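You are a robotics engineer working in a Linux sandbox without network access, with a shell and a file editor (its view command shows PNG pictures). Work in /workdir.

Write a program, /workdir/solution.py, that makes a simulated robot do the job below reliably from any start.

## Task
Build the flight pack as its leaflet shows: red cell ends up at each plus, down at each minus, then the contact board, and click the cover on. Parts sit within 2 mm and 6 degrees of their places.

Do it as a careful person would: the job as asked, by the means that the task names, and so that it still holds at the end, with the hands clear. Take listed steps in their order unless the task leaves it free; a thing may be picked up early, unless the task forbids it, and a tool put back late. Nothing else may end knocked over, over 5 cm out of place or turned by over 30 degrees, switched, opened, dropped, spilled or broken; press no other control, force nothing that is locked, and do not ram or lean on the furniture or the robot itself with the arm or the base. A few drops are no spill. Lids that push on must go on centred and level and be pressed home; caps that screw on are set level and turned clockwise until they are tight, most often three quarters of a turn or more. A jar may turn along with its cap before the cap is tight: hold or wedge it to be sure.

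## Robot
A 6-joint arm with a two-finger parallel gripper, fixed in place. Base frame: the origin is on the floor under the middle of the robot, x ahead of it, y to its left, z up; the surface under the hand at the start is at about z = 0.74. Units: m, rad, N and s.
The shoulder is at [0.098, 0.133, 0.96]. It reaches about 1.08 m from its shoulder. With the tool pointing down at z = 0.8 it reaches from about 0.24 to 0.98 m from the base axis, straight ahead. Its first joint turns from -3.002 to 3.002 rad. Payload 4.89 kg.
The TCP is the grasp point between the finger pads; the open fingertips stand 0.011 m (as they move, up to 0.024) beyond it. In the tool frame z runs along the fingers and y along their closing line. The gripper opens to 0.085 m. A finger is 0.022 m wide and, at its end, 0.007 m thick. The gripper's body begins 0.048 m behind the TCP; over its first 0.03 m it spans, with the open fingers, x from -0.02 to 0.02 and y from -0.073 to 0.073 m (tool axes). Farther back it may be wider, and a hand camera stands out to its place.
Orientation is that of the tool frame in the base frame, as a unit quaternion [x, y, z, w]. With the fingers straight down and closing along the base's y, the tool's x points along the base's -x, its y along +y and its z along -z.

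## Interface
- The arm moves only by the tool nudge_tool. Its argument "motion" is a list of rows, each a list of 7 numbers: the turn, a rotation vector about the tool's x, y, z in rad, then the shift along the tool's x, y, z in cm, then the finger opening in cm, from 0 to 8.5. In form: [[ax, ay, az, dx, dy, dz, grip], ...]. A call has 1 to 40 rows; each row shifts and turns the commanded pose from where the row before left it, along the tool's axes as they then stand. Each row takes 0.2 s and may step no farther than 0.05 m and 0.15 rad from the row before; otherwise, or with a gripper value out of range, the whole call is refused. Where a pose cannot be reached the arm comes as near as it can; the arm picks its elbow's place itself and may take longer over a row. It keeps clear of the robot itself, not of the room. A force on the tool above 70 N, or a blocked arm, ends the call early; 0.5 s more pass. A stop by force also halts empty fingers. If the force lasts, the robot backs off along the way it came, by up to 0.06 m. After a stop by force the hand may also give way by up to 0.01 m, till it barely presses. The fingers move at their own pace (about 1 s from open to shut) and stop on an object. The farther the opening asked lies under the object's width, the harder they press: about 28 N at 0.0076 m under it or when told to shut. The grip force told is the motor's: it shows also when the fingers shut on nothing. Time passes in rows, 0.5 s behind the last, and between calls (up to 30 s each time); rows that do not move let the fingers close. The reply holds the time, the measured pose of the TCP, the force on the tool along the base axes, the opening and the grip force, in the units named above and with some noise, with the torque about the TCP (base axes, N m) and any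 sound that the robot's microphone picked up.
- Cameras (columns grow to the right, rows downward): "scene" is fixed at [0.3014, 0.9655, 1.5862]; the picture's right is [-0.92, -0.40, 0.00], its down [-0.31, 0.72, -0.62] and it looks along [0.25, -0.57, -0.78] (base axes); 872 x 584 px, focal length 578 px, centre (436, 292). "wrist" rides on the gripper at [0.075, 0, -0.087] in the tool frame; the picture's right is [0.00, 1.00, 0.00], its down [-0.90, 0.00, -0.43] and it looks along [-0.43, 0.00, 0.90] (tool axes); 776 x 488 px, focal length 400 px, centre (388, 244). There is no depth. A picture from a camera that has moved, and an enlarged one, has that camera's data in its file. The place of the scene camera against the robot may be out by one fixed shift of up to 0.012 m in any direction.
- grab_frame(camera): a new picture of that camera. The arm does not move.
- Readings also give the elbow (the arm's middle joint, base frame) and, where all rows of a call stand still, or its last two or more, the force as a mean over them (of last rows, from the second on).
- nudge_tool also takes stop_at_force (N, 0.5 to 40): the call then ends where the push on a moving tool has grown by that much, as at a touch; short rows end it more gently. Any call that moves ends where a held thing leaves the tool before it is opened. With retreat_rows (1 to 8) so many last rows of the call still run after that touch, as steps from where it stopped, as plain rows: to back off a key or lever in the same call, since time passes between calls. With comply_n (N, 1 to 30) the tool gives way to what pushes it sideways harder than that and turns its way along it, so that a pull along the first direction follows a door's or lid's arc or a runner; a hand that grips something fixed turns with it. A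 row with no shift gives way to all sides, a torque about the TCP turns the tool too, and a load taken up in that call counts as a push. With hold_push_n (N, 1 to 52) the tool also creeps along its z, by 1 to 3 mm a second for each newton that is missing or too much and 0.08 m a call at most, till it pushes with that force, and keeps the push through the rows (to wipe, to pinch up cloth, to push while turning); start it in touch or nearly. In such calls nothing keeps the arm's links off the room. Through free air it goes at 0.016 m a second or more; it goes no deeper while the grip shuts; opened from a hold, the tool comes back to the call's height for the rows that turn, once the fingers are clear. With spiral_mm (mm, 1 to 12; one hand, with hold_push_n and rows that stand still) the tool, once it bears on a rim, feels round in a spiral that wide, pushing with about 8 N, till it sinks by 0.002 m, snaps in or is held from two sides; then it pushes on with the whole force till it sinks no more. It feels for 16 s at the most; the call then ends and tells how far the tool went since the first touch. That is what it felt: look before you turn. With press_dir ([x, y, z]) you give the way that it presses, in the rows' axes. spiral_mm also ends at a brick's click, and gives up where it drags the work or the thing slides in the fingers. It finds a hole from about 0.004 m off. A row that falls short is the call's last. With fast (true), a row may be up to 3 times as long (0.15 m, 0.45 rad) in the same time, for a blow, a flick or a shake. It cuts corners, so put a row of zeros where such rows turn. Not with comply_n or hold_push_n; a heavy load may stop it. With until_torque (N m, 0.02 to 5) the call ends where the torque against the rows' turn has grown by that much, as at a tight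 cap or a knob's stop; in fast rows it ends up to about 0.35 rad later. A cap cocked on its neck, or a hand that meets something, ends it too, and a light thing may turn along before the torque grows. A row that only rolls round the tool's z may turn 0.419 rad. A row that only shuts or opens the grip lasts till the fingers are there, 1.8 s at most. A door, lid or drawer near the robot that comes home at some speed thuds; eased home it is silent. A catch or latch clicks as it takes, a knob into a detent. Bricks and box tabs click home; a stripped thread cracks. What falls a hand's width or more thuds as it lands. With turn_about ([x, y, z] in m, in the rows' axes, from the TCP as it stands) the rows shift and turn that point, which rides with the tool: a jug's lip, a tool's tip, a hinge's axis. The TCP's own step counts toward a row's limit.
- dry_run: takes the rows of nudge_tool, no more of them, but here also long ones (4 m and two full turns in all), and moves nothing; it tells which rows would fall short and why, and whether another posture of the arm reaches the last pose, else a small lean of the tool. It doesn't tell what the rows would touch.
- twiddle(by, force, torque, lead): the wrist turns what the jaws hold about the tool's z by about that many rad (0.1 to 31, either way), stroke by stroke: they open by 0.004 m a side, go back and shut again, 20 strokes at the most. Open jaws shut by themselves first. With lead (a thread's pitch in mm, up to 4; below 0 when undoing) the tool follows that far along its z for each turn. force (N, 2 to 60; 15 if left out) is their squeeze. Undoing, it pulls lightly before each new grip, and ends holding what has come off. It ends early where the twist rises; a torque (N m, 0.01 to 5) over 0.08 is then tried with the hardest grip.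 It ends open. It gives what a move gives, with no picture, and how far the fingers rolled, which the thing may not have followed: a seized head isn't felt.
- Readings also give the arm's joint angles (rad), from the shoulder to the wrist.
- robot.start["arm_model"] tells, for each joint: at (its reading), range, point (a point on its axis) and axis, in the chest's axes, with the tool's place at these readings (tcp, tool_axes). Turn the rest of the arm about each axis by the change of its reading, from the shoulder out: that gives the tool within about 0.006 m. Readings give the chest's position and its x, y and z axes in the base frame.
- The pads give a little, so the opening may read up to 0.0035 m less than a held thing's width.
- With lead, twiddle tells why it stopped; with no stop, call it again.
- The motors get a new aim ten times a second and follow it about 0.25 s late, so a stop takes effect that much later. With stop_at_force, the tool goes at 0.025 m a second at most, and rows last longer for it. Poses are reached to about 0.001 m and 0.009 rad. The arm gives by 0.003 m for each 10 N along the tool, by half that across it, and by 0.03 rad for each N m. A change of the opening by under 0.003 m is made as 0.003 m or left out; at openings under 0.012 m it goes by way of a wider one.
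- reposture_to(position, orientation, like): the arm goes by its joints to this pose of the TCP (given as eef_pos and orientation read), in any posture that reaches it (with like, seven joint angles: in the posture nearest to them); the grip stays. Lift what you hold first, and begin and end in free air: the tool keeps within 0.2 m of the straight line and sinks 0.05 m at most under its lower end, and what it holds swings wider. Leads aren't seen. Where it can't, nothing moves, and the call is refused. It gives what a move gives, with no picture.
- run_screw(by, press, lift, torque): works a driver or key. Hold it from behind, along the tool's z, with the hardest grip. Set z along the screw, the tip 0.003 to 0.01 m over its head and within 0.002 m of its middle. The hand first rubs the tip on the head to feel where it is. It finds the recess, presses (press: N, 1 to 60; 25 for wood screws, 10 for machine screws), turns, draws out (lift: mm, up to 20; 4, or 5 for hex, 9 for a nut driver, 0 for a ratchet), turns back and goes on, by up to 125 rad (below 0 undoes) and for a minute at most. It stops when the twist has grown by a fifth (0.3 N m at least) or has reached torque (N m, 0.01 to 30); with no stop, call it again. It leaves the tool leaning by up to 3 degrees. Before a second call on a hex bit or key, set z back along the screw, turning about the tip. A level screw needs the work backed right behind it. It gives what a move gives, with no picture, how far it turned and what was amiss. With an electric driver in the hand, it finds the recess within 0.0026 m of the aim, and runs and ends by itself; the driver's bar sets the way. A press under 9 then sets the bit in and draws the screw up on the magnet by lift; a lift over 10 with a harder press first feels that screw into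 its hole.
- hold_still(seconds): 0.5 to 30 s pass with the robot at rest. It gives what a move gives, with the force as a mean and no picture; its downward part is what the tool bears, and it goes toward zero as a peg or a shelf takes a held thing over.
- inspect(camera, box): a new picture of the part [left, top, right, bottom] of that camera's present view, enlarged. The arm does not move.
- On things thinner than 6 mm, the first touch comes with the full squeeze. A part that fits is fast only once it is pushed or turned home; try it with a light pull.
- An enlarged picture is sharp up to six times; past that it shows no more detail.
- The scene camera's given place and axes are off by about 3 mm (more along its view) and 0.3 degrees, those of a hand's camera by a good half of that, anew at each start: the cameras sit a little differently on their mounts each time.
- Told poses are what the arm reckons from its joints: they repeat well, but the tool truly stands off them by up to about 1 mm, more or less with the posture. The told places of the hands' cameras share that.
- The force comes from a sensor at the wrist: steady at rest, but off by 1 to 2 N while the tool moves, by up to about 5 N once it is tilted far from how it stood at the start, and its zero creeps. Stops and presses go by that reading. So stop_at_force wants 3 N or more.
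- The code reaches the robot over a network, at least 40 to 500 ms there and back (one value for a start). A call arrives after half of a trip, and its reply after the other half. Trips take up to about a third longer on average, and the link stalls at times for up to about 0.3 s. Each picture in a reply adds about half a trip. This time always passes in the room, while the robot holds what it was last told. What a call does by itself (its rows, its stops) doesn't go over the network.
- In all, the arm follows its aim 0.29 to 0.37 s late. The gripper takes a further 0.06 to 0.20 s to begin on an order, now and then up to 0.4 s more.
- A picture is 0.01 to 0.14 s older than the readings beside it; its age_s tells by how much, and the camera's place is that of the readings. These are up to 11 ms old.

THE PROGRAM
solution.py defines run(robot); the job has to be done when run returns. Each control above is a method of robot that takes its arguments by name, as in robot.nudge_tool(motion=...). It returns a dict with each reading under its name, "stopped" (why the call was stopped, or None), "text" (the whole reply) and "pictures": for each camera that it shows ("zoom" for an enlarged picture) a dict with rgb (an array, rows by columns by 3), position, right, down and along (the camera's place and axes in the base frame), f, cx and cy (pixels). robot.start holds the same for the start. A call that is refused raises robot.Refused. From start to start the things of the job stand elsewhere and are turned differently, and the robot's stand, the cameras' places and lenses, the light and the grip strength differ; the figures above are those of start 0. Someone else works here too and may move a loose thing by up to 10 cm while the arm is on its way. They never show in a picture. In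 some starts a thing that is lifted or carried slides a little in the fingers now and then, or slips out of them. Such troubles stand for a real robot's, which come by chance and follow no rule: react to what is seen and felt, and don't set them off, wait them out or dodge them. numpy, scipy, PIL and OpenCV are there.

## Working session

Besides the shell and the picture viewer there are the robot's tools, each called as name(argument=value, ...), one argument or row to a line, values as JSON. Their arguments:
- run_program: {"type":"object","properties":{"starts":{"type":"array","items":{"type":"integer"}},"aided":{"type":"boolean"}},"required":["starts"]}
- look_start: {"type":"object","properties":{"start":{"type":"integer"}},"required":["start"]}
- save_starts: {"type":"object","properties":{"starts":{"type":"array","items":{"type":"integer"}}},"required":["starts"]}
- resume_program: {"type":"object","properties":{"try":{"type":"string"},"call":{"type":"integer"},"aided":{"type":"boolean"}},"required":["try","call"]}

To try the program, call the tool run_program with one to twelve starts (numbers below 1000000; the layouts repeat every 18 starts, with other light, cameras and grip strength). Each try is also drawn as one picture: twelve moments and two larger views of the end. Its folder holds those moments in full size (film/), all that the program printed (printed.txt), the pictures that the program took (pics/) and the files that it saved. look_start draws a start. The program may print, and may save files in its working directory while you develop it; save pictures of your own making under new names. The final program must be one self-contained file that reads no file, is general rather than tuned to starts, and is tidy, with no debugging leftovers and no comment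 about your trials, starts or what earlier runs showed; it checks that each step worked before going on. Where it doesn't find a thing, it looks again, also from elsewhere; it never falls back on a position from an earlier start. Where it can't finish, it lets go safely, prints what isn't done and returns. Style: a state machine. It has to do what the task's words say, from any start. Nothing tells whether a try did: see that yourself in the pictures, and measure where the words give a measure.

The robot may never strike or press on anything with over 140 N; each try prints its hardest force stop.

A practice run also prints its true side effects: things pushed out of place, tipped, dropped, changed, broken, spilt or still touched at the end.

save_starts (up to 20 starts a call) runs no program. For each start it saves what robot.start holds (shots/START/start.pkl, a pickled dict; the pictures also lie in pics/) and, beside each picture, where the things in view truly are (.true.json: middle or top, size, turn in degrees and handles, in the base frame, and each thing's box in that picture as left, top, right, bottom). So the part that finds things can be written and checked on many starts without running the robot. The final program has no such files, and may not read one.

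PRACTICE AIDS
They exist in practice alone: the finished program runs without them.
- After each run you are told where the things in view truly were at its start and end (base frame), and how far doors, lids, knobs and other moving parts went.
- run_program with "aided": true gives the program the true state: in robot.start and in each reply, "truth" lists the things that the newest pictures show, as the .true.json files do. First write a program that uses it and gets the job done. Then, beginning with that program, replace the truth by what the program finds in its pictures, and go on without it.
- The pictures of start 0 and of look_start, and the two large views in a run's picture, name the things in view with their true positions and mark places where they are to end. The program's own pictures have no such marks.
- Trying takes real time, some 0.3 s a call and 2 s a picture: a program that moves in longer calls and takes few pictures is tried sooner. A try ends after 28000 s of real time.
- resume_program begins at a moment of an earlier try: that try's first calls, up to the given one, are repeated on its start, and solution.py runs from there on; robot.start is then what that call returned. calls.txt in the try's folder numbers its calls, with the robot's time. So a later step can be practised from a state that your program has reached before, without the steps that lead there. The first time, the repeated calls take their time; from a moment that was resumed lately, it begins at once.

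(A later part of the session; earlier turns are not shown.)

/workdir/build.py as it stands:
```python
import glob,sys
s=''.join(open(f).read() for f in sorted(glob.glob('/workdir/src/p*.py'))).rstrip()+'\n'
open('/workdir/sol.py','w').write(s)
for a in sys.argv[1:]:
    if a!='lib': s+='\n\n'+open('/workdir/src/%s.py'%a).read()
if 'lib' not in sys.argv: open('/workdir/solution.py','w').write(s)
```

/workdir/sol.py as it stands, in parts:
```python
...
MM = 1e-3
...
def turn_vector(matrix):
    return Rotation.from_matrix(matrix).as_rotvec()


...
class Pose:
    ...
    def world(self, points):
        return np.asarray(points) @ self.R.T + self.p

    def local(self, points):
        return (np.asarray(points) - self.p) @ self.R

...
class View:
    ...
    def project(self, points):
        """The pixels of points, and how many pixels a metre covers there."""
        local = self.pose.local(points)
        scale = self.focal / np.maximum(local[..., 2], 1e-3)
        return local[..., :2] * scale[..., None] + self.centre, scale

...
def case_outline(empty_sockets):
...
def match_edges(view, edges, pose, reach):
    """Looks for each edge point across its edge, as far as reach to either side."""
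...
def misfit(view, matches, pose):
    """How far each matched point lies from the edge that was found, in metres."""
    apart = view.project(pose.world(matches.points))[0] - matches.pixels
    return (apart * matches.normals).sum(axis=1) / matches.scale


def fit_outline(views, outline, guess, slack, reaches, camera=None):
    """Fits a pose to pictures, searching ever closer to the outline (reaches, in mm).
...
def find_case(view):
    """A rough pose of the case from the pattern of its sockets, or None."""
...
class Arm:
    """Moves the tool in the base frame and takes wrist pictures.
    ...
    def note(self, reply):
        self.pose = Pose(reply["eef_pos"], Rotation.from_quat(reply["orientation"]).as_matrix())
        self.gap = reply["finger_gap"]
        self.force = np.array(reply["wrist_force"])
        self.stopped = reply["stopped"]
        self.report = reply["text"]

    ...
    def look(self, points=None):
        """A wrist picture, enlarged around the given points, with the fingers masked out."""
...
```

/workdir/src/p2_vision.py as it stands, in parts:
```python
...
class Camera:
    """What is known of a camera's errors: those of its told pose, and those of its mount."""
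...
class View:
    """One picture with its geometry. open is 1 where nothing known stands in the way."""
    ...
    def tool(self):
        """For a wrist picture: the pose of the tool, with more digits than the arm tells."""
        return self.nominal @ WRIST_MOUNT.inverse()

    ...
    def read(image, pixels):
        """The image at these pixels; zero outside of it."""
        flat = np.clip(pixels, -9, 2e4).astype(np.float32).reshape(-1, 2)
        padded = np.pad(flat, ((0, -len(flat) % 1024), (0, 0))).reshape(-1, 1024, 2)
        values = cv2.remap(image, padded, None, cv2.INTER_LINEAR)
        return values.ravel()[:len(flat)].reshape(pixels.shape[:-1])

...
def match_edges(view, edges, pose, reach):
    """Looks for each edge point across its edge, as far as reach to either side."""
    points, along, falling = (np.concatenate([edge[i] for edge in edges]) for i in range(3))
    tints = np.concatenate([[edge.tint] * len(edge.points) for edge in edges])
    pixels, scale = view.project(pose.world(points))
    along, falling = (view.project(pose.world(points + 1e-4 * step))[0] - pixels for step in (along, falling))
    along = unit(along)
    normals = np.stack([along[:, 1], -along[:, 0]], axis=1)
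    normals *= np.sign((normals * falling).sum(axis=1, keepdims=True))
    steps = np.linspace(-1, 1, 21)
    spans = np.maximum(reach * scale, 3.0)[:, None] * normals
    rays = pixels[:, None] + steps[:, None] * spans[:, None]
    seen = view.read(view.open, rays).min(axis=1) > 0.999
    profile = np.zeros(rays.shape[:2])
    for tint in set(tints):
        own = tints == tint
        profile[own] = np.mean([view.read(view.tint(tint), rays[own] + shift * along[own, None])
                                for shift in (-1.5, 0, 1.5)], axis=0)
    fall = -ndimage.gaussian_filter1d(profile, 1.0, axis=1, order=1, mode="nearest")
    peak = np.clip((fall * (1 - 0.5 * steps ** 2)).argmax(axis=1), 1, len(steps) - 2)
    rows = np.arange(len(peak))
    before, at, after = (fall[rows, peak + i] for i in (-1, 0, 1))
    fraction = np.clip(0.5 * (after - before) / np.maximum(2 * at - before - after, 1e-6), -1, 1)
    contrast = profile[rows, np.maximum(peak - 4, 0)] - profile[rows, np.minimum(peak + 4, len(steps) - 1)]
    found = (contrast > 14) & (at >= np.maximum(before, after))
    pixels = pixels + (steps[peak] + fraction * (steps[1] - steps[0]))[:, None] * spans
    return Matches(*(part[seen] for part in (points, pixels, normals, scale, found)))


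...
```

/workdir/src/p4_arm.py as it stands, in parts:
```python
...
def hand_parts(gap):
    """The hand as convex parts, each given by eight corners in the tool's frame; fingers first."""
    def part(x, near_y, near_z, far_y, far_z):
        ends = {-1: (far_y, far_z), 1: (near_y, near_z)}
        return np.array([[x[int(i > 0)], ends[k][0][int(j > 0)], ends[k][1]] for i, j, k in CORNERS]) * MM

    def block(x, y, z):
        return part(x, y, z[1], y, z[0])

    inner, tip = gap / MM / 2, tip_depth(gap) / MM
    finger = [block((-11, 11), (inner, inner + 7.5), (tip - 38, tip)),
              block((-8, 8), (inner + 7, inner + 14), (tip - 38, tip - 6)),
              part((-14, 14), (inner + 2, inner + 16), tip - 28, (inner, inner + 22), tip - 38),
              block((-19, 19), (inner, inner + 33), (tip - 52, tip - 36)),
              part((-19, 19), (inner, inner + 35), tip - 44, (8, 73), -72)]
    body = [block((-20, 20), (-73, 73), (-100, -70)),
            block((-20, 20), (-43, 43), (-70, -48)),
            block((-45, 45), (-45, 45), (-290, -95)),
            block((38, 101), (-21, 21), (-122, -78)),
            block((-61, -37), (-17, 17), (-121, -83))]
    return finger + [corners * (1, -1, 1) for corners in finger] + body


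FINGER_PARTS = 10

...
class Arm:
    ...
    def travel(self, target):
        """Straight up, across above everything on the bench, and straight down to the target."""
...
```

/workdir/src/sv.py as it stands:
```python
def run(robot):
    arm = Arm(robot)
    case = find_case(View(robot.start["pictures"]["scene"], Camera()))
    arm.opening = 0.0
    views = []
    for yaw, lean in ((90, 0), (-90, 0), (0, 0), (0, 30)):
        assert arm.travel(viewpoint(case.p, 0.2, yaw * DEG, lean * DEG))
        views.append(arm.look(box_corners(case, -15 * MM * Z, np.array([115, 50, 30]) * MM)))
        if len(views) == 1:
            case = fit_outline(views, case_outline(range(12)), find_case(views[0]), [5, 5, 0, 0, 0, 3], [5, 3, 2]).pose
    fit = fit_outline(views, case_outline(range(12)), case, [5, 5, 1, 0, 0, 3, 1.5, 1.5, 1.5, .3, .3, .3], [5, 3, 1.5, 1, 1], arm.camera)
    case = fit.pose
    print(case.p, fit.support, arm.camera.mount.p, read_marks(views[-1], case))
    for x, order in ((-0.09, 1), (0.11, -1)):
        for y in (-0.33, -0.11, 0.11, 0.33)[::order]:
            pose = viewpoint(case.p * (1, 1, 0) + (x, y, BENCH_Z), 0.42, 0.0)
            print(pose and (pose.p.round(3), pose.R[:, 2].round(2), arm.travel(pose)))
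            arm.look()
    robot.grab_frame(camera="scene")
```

View /workdir/tmp/a.png

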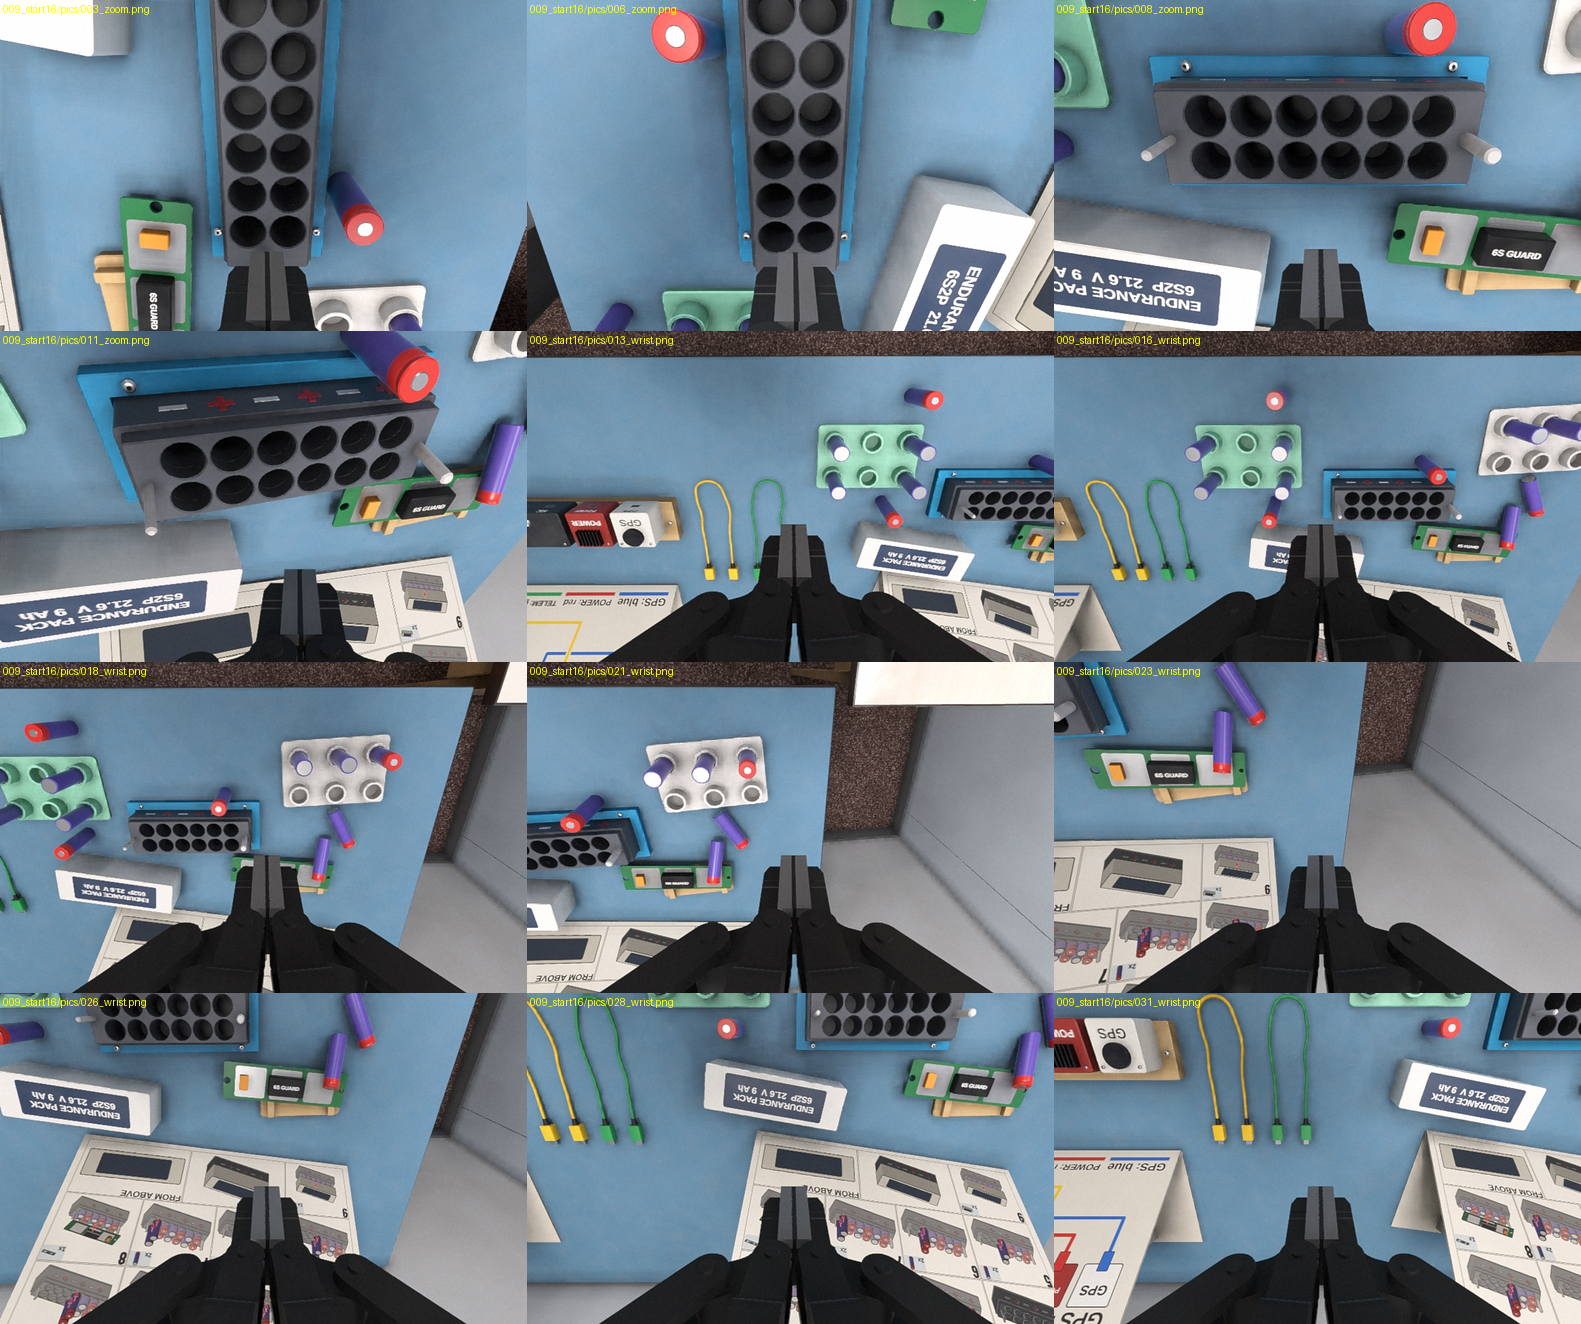

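```bash
cd /workdir && cat > rp.py <<'EOF'
"""helpers for offline work on logged runs"""
import pickle,glob,cv2,numpy as np,json
import sol
from sol import *
def load(run):
    log=pickle.load(open('runs/%s/log.pkl'%run,'rb'))
    files=sorted(glob.glob('runs/%s/pics/*.png'%run)); k=0
    class Lazy(dict):
        def __missing__(s,key):
            if key=='rgb': return cv2.imread(s['file'])[...,::-1].copy()
            raise KeyError(key)
    for name,kw,rep in log:
        for cam in sorted(rep['pictures']):
            assert cam in files[k],(cam,files[k])
            rep['pictures'][cam]=Lazy(rep['pictures'][cam],file=files[k]); k+=1
    return log
class Replay:
    class Refused(Exception): pass
    class End(BaseException): pass
    def __init__(s,run,strict=True):
        s.log=load(run); s.start=s.log[0][2]; s.i=0; s.strict=strict
    def __getattr__(s,name):
        def call(**kw):
            s.i+=1
            if s.i>=len(s.log): raise s.End()
            n,k,rep=s.log[s.i]
            if n!=name: print('DIVERGED',s.i,n,name); raise s.End()
            return rep
        return call
def overlay(view,items,reach=1.5,up=1):
    im=np.clip(view.rgb*(0.6+0.4*view.open[...,None]),0,255).astype(np.uint8)
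    im=cv2.resize(im,None,fx=up,fy=up,interpolation=cv2.INTER_CUBIC)
    for outline,pose in items:
        m=match_edges(view,outline(pose.local(view.pose.p)),pose,reach*MM)
        if not len(m.points): continue
        e=misfit(view,m,pose); px=view.project(pose.world(m.points))[0]
        for p,f,ee,sc in zip(px,m.found,e,m.scale):
            ok=f and abs(ee)<3*np.hypot(0.12*MM,0.35/sc)
            cv2.circle(im,tuple(int(round(c)) for c in ((p+.5)*up-.5)*16),20,(0,255,0) if ok else (255,255,0) if f else (255,0,255),-1,cv2.LINE_AA,4)
    return im
def sheet(ims,cols=2,scale=1.0,out='tmp/a.png'):
    h=max(i.shape[0] for i in ims);w=max(i.shape[1] for i in ims)
    ims=[np.dstack([i]*3) if i.ndim==2 else i for i in ims]
    ims=[np.pad(i,((0,h-i.shape[0]),(0,w-i.shape[1]),(0,0))) for i in ims]
    while len(ims)%cols: ims.append(ims[0]*0)
    M=np.vstack([np.hstack(ims[k:k+cols]) for k in range(0,len(ims),cols)])
    cv2.imwrite(out,cv2.resize(M,None,fx=scale,fy=scale,interpolation=cv2.INTER_AREA)[...,::-1])
def views_of(run):
    """all wrist views of a run, through an Arm"""
    r=Replay(run); arm=Arm(r); out=[]
    for i,(n,k,rep) in enumerate(r.log):
        if n=='nudge_tool': arm.note(rep)
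        elif n in('grab_frame','inspect') and k['camera']=='wrist':
            r.i=i-1; v=arm.look(None if n=='grab_frame' else np.zeros((1,3))); v.truth=rep.get('truth'); v.call=i; out.append(v)
    return arm,out,r
EOF
cat > t4.py <<'EOF'
from rp import *
for run in ['009_start16','009_start17','009_start13']:
    arm,vs,r=views_of(run)
    case=find_case(vs[2]); 
    f=fit_outline(vs[:4],case_outline(range(12)),case,[5,5,1,0,0,3,1.5,1.5,2.5,.3,.3,.3],[5,3,1.5,1,1],arm.camera)
    print(f.pose.p,f.support,arm.camera.mount.p,turn_vector(arm.camera.mount.R))
sheet([overlay(v,[(case_outline(range(12)),f.pose)]) for v in vs[:4]])
EOF
python3 t4.py
```

```text
[0.64713966 0.46032616 0.78994901] 0.7799188640973631 [-0.00161975 -0.00089028  0.00379711] [0.00068133 0.00090603 0.00031136]
[0.64736604 0.46004833 0.78990378] 0.8983739837398373 [-0.00069663 -0.00251153  0.00030246] [-0.00276059  0.00145481 -0.00148176]
[0.74715855 0.41011759 0.78937941] 0.6212121212121212 [ 0.00038975  0.00053266 -0.00103637] [ 0.00152044  0.00162396 -0.00375091]
```

View /workdir/tmp/a.png

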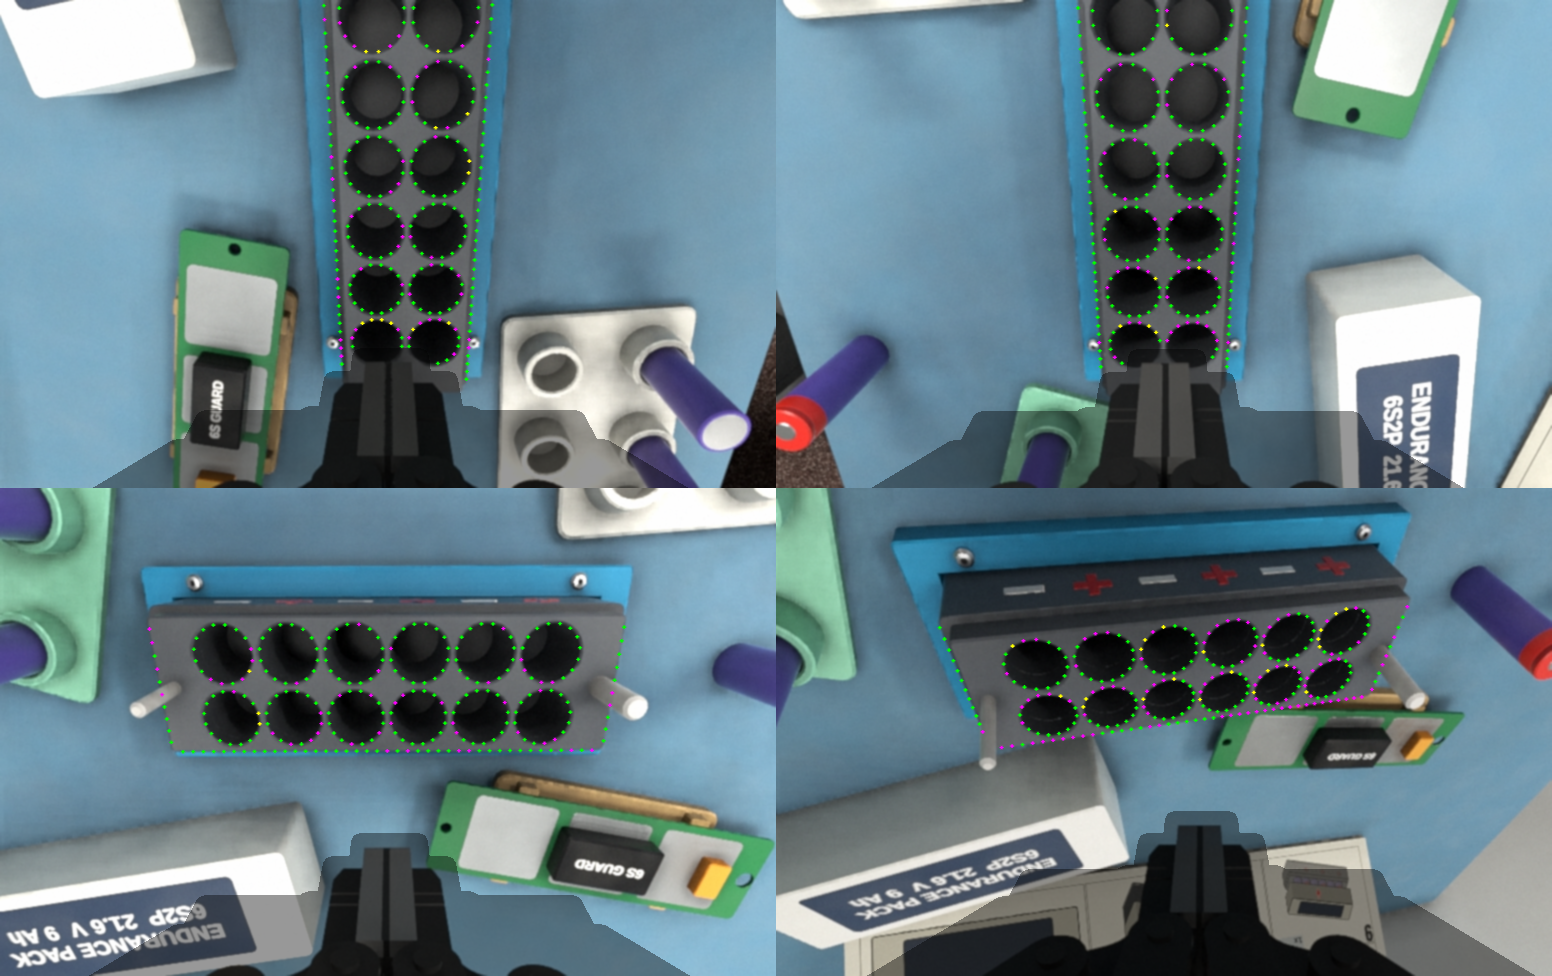

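```bash
cd /workdir && python3 - <<'EOF'
s=open('src/p4_arm.py').read()
a=s.index('    finger = [block'); b=s.index('    body = [block')
s=s[:a]+'''    finger = [block((-11, 11), (inner, inner + 7.5), (tip - 38, tip)),
              block((-7, 7), (inner + 7, inner + 14), (tip - 38, tip - 6)),
              part((-12, 12), (inner + 2, inner + 15), tip - 32, (inner, inner + 24), tip - 42),
              block((-14, 14), (inner, inner + 32), (tip - 54, tip - 40)),
              part((-19, 19), (inner + 10, inner + 34), tip - 47, (10, 73), -72)]
'''+s[b:]
open('src/p4_arm.py','w').write(s)
s=open('src/p2_vision.py').read()
s=s.replace("np.maximum(reach * scale, 3.0)","np.maximum(reach * scale, 5.0)")
open('src/p2_vision.py','w').write(s)
EOF
python3 build.py lib; cat > t3.py <<'EOF'
from rp import *
log=pickle.load(open('runs/004_start2/log.pkl','rb'))
st=pickle.load(open('shots/2/start.pkl','rb'))
ims=[]
for r,i in [(st,st)]+log[14:]:
    p=i['pictures']['wrist']; v=View(p,Camera()); im=(255*(p['rgb']/255.)**0.5).astype(np.uint8).copy()
    for c in hand_parts(r['finger_gap'])[:10]:
        px=v.project(v.tool.world(c))[0]
        cv2.polylines(im,[cv2.convexHull(np.round(px).astype(np.int32))],True,(255,255,0),1)
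    ims.append(im[240:])
sheet(ims,2)
EOF
python3 t3.py; python3 t4.py >/dev/null; python3 t3.py
```

```text
(no output)
```

View /workdir/tmp/a.png

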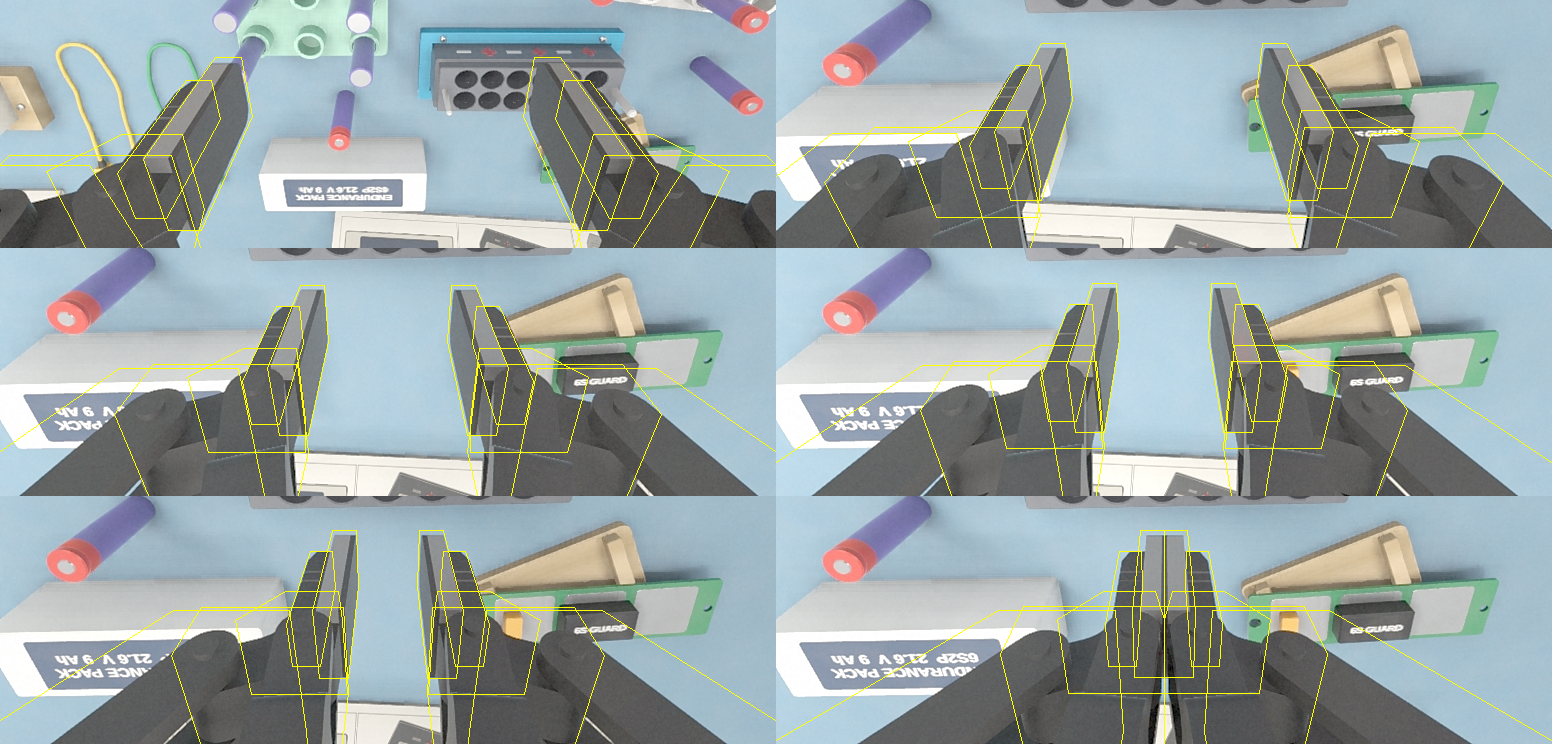

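```bash
cd /workdir && python3 - <<'EOF'
s=open('src/p4_arm.py').read()
a=s.index('    finger = [block'); b=s.index('    body = [block')
s=s[:a]+'''    finger = [block((-11, 11), (inner, inner + 7.5), (tip - 38, tip)),
              block((-7, 7), (inner + 7, inner + 14), (tip - 38, tip - 6)),
              part((-11, 11), (inner + 2, inner + 14), tip - 35, (inner, inner + 24), tip - 45),
              part((-14, 14), (inner, inner + 32), tip - 44, (inner, 73), -72)]
'''+s[b:]
s=s.replace("FINGER_PARTS = 10","FINGER_PARTS = 8")
open('src/p4_arm.py','w').write(s)
s=open('src/sv.py').read()
s=s.replace("((-0.09, 1), (0.11, -1))","((-0.1, 1), (0.07, -1))").replace("(-0.33, -0.11, 0.11, 0.33)","(-0.3, -0.1, 0.1, 0.3)").replace("case.p, 0.2,","case.p, 0.22,").replace("1.5, 1.5, 1.5, .3","1.5, 1.5, 2.5, .3")
s=s.replace("            print(pose and (pose.p.round(3), pose.R[:, 2].round(2), arm.travel(pose)))","            assert arm.travel(pose)")
open('src/sv.py','w').write(s)
EOF
python3 build.py sv dev; sed -i 's/\[:10\]/[:8]/' t3.py; python3 t4.py; python3 t3.py
```

```text
[0.6471382  0.46032906 0.79000946] 0.8985801217038539 [-0.00174962 -0.00087226  0.00375475] [ 0.00066441  0.00172212 -0.00040491]
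[0.64736112 0.46004827 0.78992253] 0.9482758620689655 [-0.00074811 -0.00250277  0.00028386] [-0.00277422  0.00170988 -0.00147922]
[0.74714038 0.41013678 0.789369  ] 0.7792338709677419 [ 0.00010013  0.00045307 -0.00101601] [ 0.0012929   0.00310252 -0.00424995]
```

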